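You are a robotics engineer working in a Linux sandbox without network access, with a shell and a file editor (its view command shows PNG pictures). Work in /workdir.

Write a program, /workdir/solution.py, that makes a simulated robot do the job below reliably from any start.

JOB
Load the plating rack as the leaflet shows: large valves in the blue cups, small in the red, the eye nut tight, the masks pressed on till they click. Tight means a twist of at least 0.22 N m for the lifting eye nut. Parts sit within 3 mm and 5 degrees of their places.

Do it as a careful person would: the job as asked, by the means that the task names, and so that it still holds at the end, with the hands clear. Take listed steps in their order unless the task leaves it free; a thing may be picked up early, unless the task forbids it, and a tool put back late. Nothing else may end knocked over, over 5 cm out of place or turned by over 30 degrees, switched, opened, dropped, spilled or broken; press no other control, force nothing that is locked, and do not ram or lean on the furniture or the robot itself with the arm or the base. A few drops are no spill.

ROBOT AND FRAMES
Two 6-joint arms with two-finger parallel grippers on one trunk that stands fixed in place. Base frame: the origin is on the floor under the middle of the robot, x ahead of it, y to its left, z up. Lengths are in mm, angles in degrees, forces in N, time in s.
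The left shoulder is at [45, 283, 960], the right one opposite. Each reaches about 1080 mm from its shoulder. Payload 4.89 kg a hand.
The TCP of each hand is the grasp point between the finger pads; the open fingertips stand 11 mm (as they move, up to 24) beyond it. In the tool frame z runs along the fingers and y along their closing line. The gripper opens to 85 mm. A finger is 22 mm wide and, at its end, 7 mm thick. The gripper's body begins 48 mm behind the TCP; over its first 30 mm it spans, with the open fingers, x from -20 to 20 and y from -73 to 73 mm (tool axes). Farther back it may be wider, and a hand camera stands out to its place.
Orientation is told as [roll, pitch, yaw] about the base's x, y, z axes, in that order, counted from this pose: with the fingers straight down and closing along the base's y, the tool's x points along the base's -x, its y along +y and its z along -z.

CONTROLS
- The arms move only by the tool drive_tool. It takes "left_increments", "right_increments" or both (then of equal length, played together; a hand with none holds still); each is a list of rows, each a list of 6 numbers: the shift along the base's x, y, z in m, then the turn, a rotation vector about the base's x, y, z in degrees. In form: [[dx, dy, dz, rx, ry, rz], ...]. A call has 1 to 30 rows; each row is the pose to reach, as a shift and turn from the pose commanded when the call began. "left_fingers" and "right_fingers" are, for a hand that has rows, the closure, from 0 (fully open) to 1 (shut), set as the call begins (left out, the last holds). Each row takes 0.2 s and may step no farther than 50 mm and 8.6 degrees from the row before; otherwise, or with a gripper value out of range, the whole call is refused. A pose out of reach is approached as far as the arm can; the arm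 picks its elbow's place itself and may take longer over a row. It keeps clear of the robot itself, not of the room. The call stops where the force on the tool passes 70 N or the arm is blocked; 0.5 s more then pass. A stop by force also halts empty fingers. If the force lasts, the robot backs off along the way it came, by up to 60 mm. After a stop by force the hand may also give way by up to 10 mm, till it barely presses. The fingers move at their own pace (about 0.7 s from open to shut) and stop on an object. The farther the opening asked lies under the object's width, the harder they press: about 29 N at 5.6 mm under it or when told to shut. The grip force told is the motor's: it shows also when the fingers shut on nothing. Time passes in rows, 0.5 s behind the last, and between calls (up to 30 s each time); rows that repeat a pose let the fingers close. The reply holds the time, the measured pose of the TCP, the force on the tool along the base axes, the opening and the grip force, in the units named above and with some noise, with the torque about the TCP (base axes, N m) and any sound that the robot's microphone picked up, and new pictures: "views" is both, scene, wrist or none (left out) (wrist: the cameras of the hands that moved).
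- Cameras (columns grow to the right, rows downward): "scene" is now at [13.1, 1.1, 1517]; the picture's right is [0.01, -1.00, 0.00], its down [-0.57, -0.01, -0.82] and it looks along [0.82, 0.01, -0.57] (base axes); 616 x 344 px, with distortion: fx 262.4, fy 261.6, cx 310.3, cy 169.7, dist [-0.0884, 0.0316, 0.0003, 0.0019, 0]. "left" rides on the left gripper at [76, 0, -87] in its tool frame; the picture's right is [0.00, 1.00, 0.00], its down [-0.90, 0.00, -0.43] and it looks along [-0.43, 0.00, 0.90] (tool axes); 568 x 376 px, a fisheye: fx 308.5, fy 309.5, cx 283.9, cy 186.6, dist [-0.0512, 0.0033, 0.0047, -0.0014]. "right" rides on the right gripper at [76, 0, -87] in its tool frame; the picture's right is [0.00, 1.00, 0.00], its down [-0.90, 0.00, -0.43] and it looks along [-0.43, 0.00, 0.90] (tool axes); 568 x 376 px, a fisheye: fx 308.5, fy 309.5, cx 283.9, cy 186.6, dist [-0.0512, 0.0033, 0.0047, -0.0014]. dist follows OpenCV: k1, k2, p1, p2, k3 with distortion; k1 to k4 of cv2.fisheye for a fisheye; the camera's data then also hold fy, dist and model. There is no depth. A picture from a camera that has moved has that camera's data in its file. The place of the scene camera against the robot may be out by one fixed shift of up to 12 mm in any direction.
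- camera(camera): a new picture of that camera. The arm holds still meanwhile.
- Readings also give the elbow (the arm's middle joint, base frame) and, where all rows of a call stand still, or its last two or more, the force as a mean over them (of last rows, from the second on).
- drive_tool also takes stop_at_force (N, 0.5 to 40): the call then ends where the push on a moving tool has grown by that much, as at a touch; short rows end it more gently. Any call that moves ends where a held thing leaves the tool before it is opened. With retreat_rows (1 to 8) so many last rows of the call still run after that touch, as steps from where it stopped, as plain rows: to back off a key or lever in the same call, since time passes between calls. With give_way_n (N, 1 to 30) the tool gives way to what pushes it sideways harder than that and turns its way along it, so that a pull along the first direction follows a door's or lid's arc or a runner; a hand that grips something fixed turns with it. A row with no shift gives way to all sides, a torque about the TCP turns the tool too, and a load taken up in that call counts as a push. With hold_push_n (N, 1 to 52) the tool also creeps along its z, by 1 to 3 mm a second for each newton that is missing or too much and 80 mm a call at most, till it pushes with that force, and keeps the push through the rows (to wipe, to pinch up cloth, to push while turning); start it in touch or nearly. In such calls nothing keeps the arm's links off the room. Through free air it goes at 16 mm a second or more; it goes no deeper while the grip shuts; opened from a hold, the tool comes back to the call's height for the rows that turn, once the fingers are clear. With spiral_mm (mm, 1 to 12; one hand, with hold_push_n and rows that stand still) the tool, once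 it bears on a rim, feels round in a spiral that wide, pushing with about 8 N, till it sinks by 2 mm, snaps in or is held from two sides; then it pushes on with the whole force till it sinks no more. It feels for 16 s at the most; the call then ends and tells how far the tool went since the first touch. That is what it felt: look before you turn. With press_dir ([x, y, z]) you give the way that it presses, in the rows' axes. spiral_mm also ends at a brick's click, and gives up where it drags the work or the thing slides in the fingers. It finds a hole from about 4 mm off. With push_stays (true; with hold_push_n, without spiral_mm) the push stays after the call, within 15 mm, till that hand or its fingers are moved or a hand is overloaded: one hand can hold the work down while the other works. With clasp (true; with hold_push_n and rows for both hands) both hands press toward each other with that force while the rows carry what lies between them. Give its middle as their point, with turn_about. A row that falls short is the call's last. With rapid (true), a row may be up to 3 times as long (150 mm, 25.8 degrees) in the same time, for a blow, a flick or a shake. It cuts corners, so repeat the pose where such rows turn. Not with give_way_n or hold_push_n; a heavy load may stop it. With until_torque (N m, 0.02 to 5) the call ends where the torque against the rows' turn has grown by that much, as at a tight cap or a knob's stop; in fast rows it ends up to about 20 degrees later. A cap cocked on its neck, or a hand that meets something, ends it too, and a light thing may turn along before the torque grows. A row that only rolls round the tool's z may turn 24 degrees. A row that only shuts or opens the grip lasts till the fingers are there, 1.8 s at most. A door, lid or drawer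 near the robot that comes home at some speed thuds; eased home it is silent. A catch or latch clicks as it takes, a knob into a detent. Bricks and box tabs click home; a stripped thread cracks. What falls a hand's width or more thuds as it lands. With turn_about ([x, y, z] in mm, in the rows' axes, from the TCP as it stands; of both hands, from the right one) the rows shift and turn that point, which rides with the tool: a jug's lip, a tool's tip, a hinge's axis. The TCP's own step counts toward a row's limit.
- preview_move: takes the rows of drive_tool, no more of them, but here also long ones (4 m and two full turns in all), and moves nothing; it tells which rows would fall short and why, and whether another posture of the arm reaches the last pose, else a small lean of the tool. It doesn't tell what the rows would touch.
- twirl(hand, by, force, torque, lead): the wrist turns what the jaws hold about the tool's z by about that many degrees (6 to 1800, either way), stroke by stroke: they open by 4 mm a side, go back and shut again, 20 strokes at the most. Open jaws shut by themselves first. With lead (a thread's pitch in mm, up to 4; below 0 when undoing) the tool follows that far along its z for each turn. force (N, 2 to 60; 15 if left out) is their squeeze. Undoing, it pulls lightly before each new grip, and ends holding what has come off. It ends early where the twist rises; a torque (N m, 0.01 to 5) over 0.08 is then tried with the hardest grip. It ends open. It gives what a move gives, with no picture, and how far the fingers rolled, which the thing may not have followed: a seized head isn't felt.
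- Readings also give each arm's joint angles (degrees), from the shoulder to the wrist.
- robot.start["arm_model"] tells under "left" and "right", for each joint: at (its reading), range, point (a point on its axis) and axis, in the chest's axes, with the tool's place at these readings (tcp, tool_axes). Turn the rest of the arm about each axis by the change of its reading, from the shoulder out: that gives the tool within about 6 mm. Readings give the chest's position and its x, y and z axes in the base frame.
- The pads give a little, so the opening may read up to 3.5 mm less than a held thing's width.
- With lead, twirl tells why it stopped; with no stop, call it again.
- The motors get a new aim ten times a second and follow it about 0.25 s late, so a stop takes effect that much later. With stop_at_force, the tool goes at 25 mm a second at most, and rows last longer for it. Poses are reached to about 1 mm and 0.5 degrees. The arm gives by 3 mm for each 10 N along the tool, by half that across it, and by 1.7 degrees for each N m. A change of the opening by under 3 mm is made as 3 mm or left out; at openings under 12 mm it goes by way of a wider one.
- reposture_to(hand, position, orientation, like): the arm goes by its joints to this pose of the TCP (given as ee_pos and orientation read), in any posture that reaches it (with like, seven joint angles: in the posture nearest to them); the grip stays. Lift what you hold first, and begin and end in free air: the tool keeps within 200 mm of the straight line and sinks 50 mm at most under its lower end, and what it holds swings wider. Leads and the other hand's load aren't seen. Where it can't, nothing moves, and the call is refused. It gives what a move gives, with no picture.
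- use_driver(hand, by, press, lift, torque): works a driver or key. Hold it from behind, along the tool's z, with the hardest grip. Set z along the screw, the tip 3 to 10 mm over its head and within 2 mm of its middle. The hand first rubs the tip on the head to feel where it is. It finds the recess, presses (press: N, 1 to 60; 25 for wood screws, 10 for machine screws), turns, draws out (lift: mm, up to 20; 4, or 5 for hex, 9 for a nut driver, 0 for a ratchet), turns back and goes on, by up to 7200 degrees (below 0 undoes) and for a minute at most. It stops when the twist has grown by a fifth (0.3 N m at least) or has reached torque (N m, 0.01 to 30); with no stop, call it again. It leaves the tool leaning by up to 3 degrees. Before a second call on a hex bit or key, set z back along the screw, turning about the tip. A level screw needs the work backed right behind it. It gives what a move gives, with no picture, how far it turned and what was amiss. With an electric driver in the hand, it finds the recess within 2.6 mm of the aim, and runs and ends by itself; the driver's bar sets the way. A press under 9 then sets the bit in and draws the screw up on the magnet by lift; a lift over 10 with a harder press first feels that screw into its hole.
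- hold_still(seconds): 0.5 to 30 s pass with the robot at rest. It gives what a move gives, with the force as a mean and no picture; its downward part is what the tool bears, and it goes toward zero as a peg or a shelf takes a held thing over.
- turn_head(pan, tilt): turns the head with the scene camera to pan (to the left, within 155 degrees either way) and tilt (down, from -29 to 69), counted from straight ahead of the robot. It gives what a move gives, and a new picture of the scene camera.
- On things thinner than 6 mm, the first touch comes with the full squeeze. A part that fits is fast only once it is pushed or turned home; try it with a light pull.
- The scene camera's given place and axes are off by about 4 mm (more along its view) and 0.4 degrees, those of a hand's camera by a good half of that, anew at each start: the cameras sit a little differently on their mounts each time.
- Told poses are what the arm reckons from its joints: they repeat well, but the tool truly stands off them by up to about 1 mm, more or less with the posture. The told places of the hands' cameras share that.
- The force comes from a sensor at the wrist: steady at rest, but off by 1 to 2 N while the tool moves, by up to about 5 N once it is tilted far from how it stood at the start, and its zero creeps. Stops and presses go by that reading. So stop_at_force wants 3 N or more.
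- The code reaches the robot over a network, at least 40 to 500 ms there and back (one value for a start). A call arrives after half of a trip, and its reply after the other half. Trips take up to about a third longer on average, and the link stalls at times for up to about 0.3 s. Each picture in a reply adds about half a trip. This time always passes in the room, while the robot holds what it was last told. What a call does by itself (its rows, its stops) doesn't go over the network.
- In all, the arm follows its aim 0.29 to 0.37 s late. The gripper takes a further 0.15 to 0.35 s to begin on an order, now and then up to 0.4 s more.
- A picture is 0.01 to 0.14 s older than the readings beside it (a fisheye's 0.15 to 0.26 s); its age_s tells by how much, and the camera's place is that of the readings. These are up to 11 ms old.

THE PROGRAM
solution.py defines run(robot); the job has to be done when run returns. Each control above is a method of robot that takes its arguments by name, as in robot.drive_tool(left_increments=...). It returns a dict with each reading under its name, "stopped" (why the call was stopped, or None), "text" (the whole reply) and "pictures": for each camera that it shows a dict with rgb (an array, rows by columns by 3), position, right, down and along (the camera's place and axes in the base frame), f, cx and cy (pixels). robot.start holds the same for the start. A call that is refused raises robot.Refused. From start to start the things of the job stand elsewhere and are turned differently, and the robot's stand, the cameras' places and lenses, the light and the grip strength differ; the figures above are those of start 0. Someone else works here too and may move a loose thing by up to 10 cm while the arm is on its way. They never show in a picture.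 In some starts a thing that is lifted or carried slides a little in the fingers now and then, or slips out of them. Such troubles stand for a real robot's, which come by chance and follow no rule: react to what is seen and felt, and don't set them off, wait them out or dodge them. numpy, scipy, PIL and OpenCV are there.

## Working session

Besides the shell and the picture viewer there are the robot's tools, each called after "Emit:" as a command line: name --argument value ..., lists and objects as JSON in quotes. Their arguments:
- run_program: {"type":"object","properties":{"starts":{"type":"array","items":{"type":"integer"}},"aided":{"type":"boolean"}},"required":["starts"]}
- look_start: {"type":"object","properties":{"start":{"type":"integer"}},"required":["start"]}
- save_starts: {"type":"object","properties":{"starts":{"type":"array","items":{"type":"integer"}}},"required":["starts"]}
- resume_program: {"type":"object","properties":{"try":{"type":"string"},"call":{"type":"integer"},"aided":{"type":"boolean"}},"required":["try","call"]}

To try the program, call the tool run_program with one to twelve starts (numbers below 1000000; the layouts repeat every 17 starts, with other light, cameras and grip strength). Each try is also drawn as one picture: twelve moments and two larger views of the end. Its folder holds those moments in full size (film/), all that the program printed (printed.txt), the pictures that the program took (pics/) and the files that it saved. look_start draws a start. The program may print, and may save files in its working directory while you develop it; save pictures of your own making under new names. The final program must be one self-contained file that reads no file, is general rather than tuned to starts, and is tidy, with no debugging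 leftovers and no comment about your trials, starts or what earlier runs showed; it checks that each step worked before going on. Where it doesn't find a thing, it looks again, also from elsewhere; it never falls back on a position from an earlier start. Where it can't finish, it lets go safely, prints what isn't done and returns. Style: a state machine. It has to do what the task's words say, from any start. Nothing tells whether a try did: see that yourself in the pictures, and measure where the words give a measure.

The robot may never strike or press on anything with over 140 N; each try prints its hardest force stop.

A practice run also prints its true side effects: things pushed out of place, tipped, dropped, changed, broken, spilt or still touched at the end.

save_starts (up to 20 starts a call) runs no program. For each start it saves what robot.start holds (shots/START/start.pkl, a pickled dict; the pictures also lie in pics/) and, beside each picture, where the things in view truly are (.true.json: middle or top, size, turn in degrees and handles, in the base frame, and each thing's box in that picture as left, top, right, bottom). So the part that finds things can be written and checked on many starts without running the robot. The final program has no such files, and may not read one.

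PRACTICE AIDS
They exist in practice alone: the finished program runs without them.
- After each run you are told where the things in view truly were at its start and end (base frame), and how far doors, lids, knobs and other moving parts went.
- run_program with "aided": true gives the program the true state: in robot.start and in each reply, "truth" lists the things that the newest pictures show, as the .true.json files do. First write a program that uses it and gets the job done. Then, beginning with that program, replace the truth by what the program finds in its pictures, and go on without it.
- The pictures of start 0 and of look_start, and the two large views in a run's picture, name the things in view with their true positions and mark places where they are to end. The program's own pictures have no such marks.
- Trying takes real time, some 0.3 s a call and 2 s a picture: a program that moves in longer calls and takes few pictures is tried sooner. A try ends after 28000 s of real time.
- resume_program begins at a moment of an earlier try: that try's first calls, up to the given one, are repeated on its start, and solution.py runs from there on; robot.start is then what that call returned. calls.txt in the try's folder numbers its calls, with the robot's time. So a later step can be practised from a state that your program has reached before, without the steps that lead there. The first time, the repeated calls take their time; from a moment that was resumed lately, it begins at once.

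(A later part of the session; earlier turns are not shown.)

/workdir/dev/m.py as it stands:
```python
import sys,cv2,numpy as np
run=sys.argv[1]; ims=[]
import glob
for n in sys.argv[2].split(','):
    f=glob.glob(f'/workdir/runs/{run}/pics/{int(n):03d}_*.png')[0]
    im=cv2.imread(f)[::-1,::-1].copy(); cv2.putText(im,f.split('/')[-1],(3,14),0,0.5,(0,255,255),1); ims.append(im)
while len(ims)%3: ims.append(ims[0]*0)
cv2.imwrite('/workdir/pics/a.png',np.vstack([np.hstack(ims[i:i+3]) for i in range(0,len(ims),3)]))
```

View /workdir/pics/e3.png

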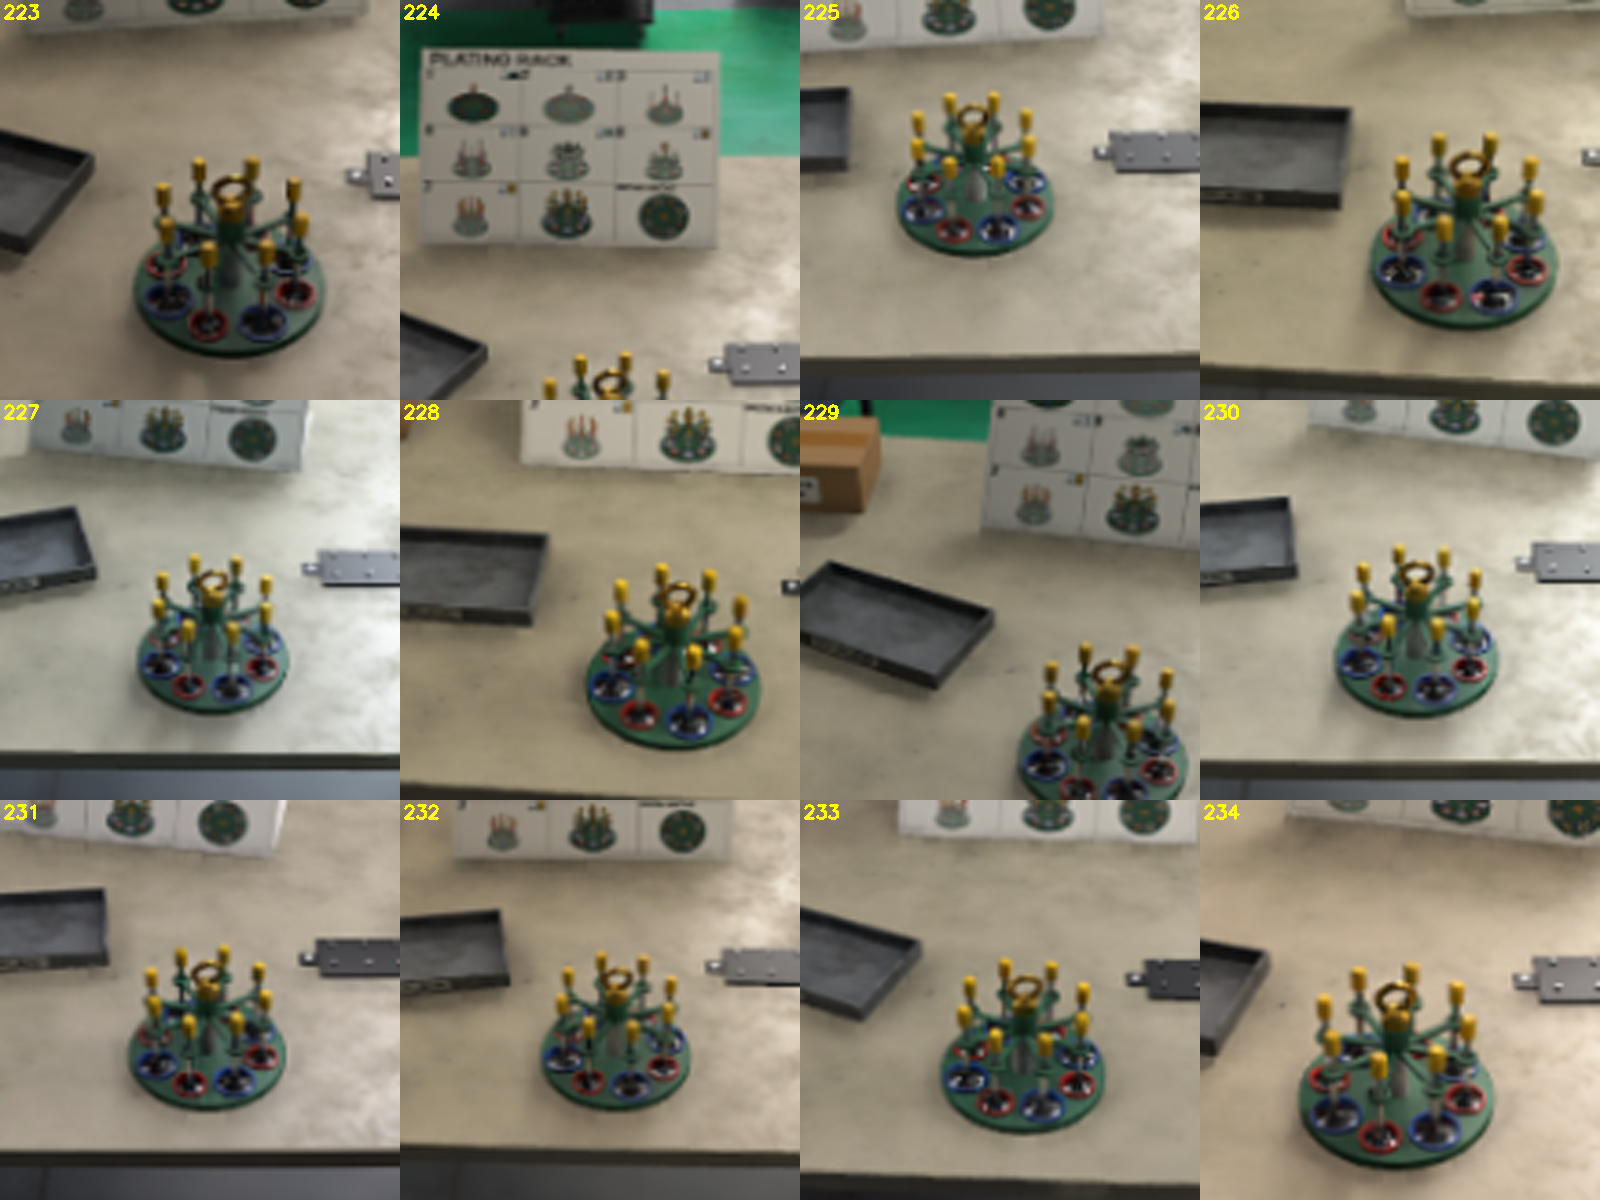

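```bash
cd /workdir && python - <<'E'
import glob,cv2,numpy as np
def pic(s,n):
    f=glob.glob(f'runs/031_start{s}/pics/{n:03d}_*.png')[0]
    im=cv2.imread(f)[::-1,::-1].copy(); im=cv2.resize(im,(426,282),interpolation=cv2.INTER_AREA)
    cv2.putText(im,f'{s} '+f.split('/')[-1],(3,14),0,0.5,(0,255,255),1); return im
im=cv2.imread(sorted(glob.glob('runs/031_start224/film/11_*.png'))[0]); h,w=im.shape[:2]
c=cv2.resize(im[int(h*.6):int(h*.88),int(w*.38):int(w*.645)],(426,282),interpolation=cv2.INTER_CUBIC); cv2.putText(c,'224 end',(3,14),0,0.5,(0,255,255),1)
rows=[[c,pic(225,9),pic(225,sorted(int(p.split('/')[-1][:3]) for p in glob.glob('runs/031_start225/pics/*_left.png'))[1]),pic(233,27)],
[pic(227,244),pic(227,253),pic(227,292),pic(227,323)],
[pic(228,115),pic(228,118),pic(228,156),pic(228,160)],
[pic(229,9),pic(229,20),pic(229,223),pic(229,286)],
[pic(230,292),pic(230,303),pic(230,743),pic(230,746)],
[pic(234,291),pic(234,299),pic(234,312),pic(234,385)]]
cv2.imwrite('pics/e4.png',np.vstack([np.hstack(r) for r in rows]))
E
```

```text
(no output)
```

View /workdir/pics/e4.png

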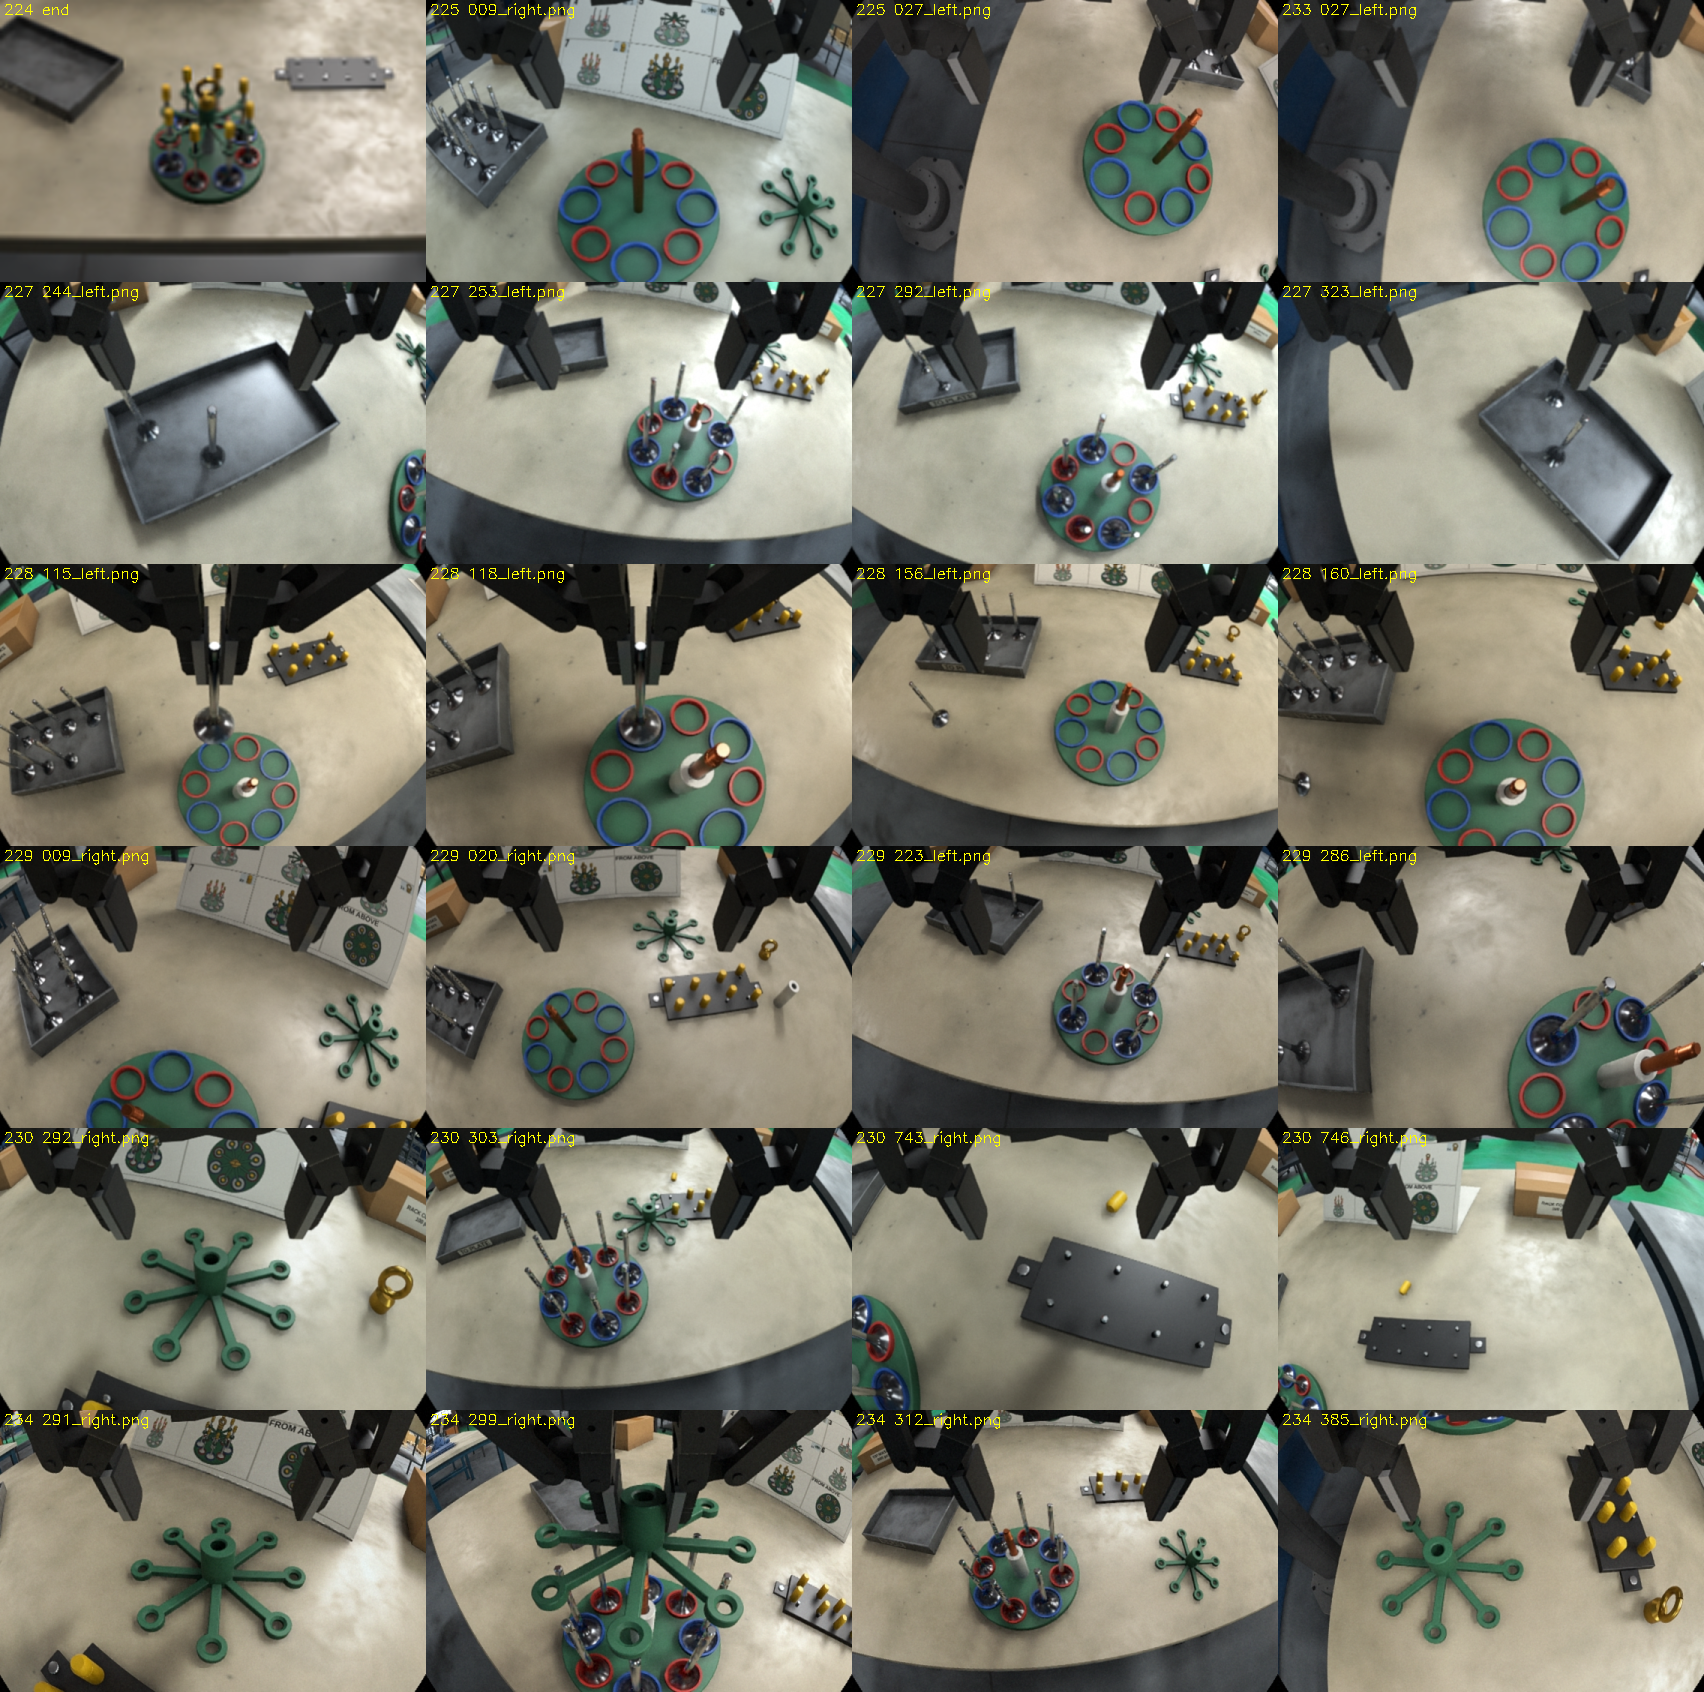

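```bash
cd /workdir && python dev/m.py 031_start230 377,379,396,405,418,420,437,439,449,453,461,470 && md5sum solution.py dev/final_b.py runs/031_start2*/solution.py | awk '{print $1}' | sort | uniq -c; grep -c "" solution.py; grep -n "open(\|pickle\|np.load\|imread\|truth" solution.py; rm -rf __pycache__
```

```text
     14 3c382acac84f88c0a8c2ea3fbbebfeb9
1832
```

View /workdir/pics/a.png

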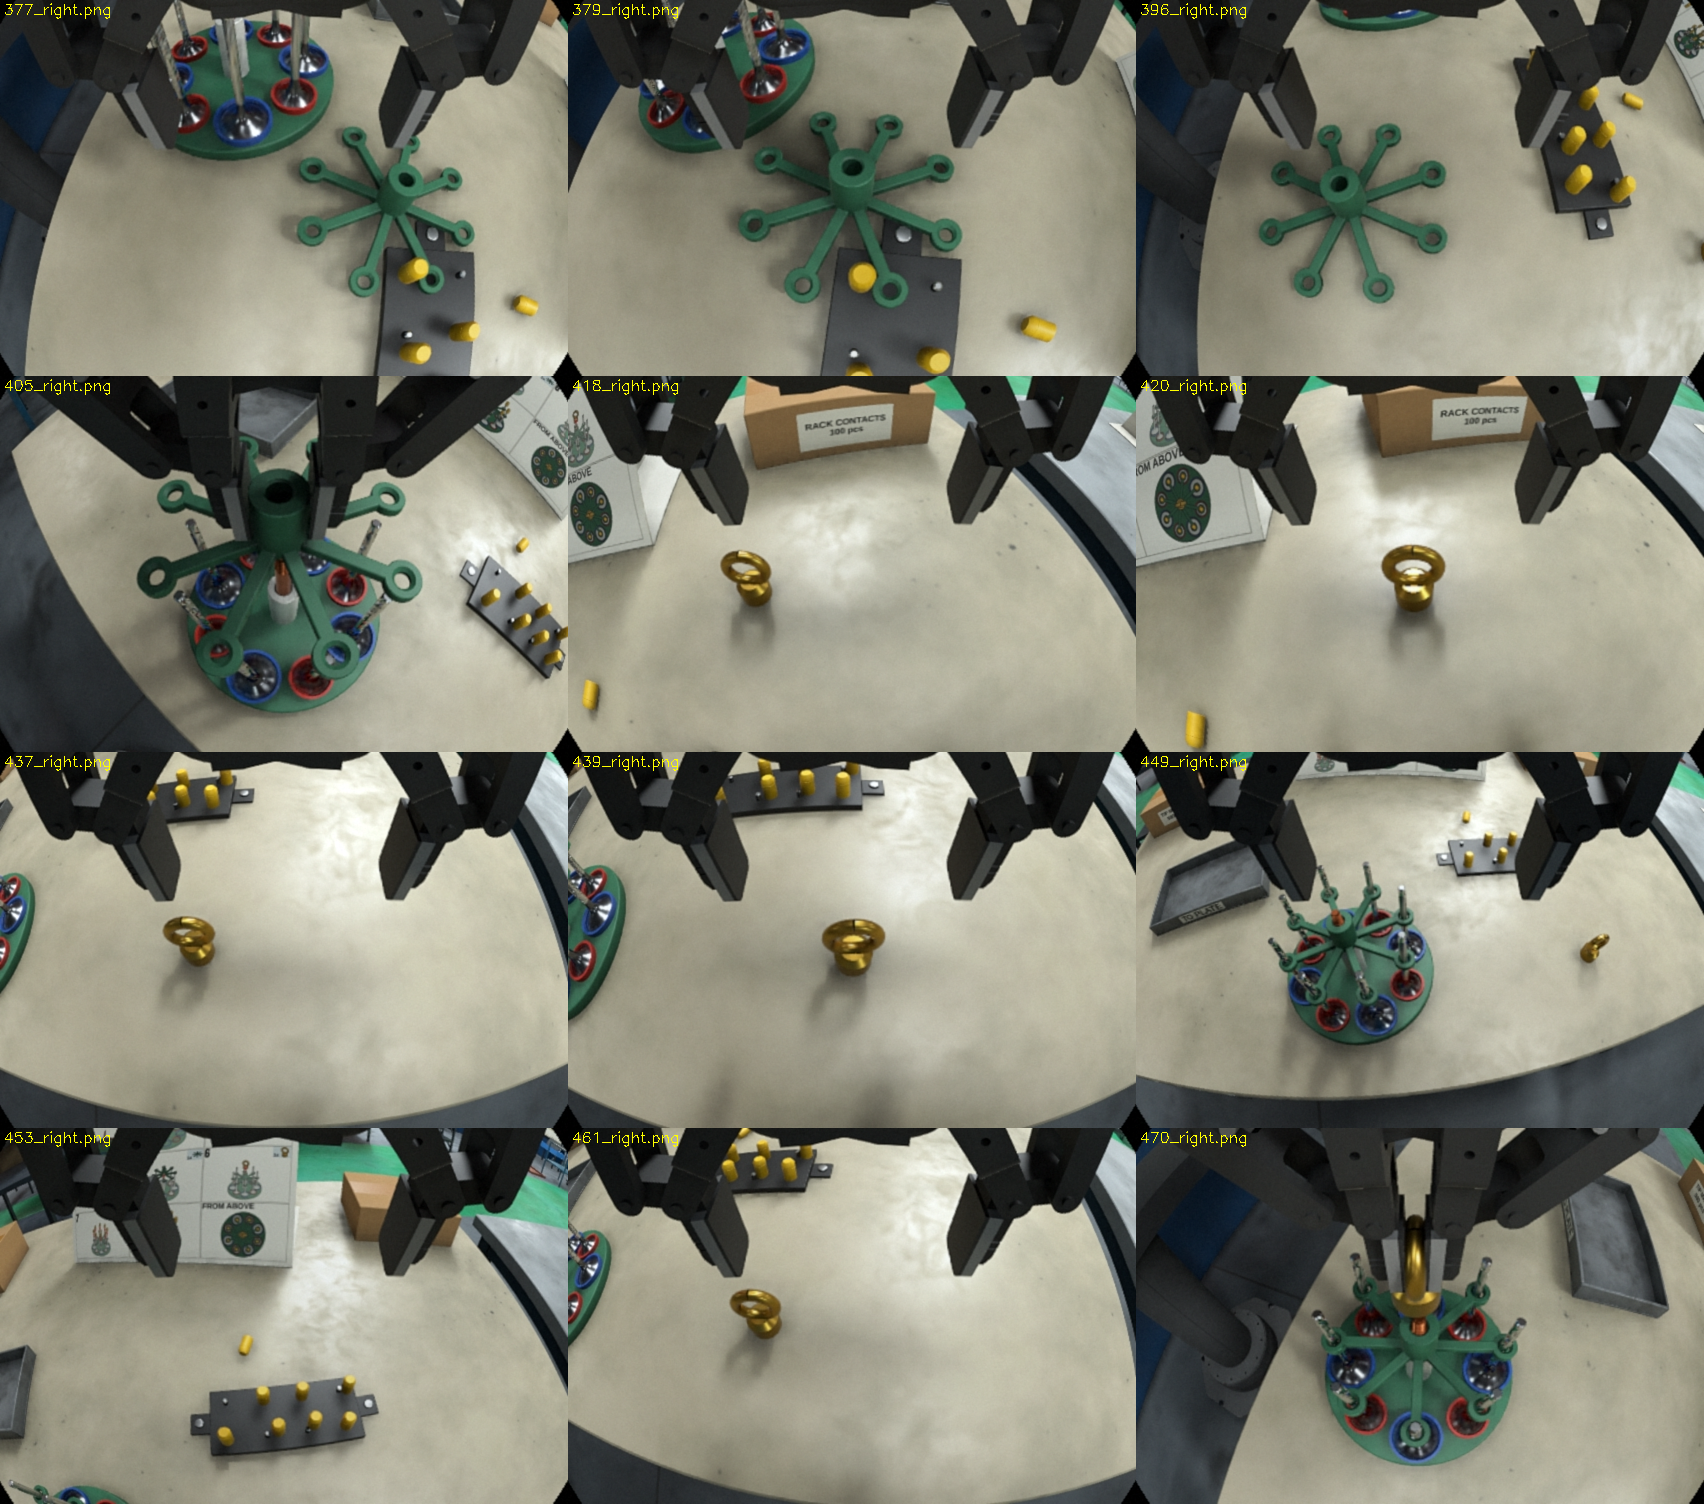

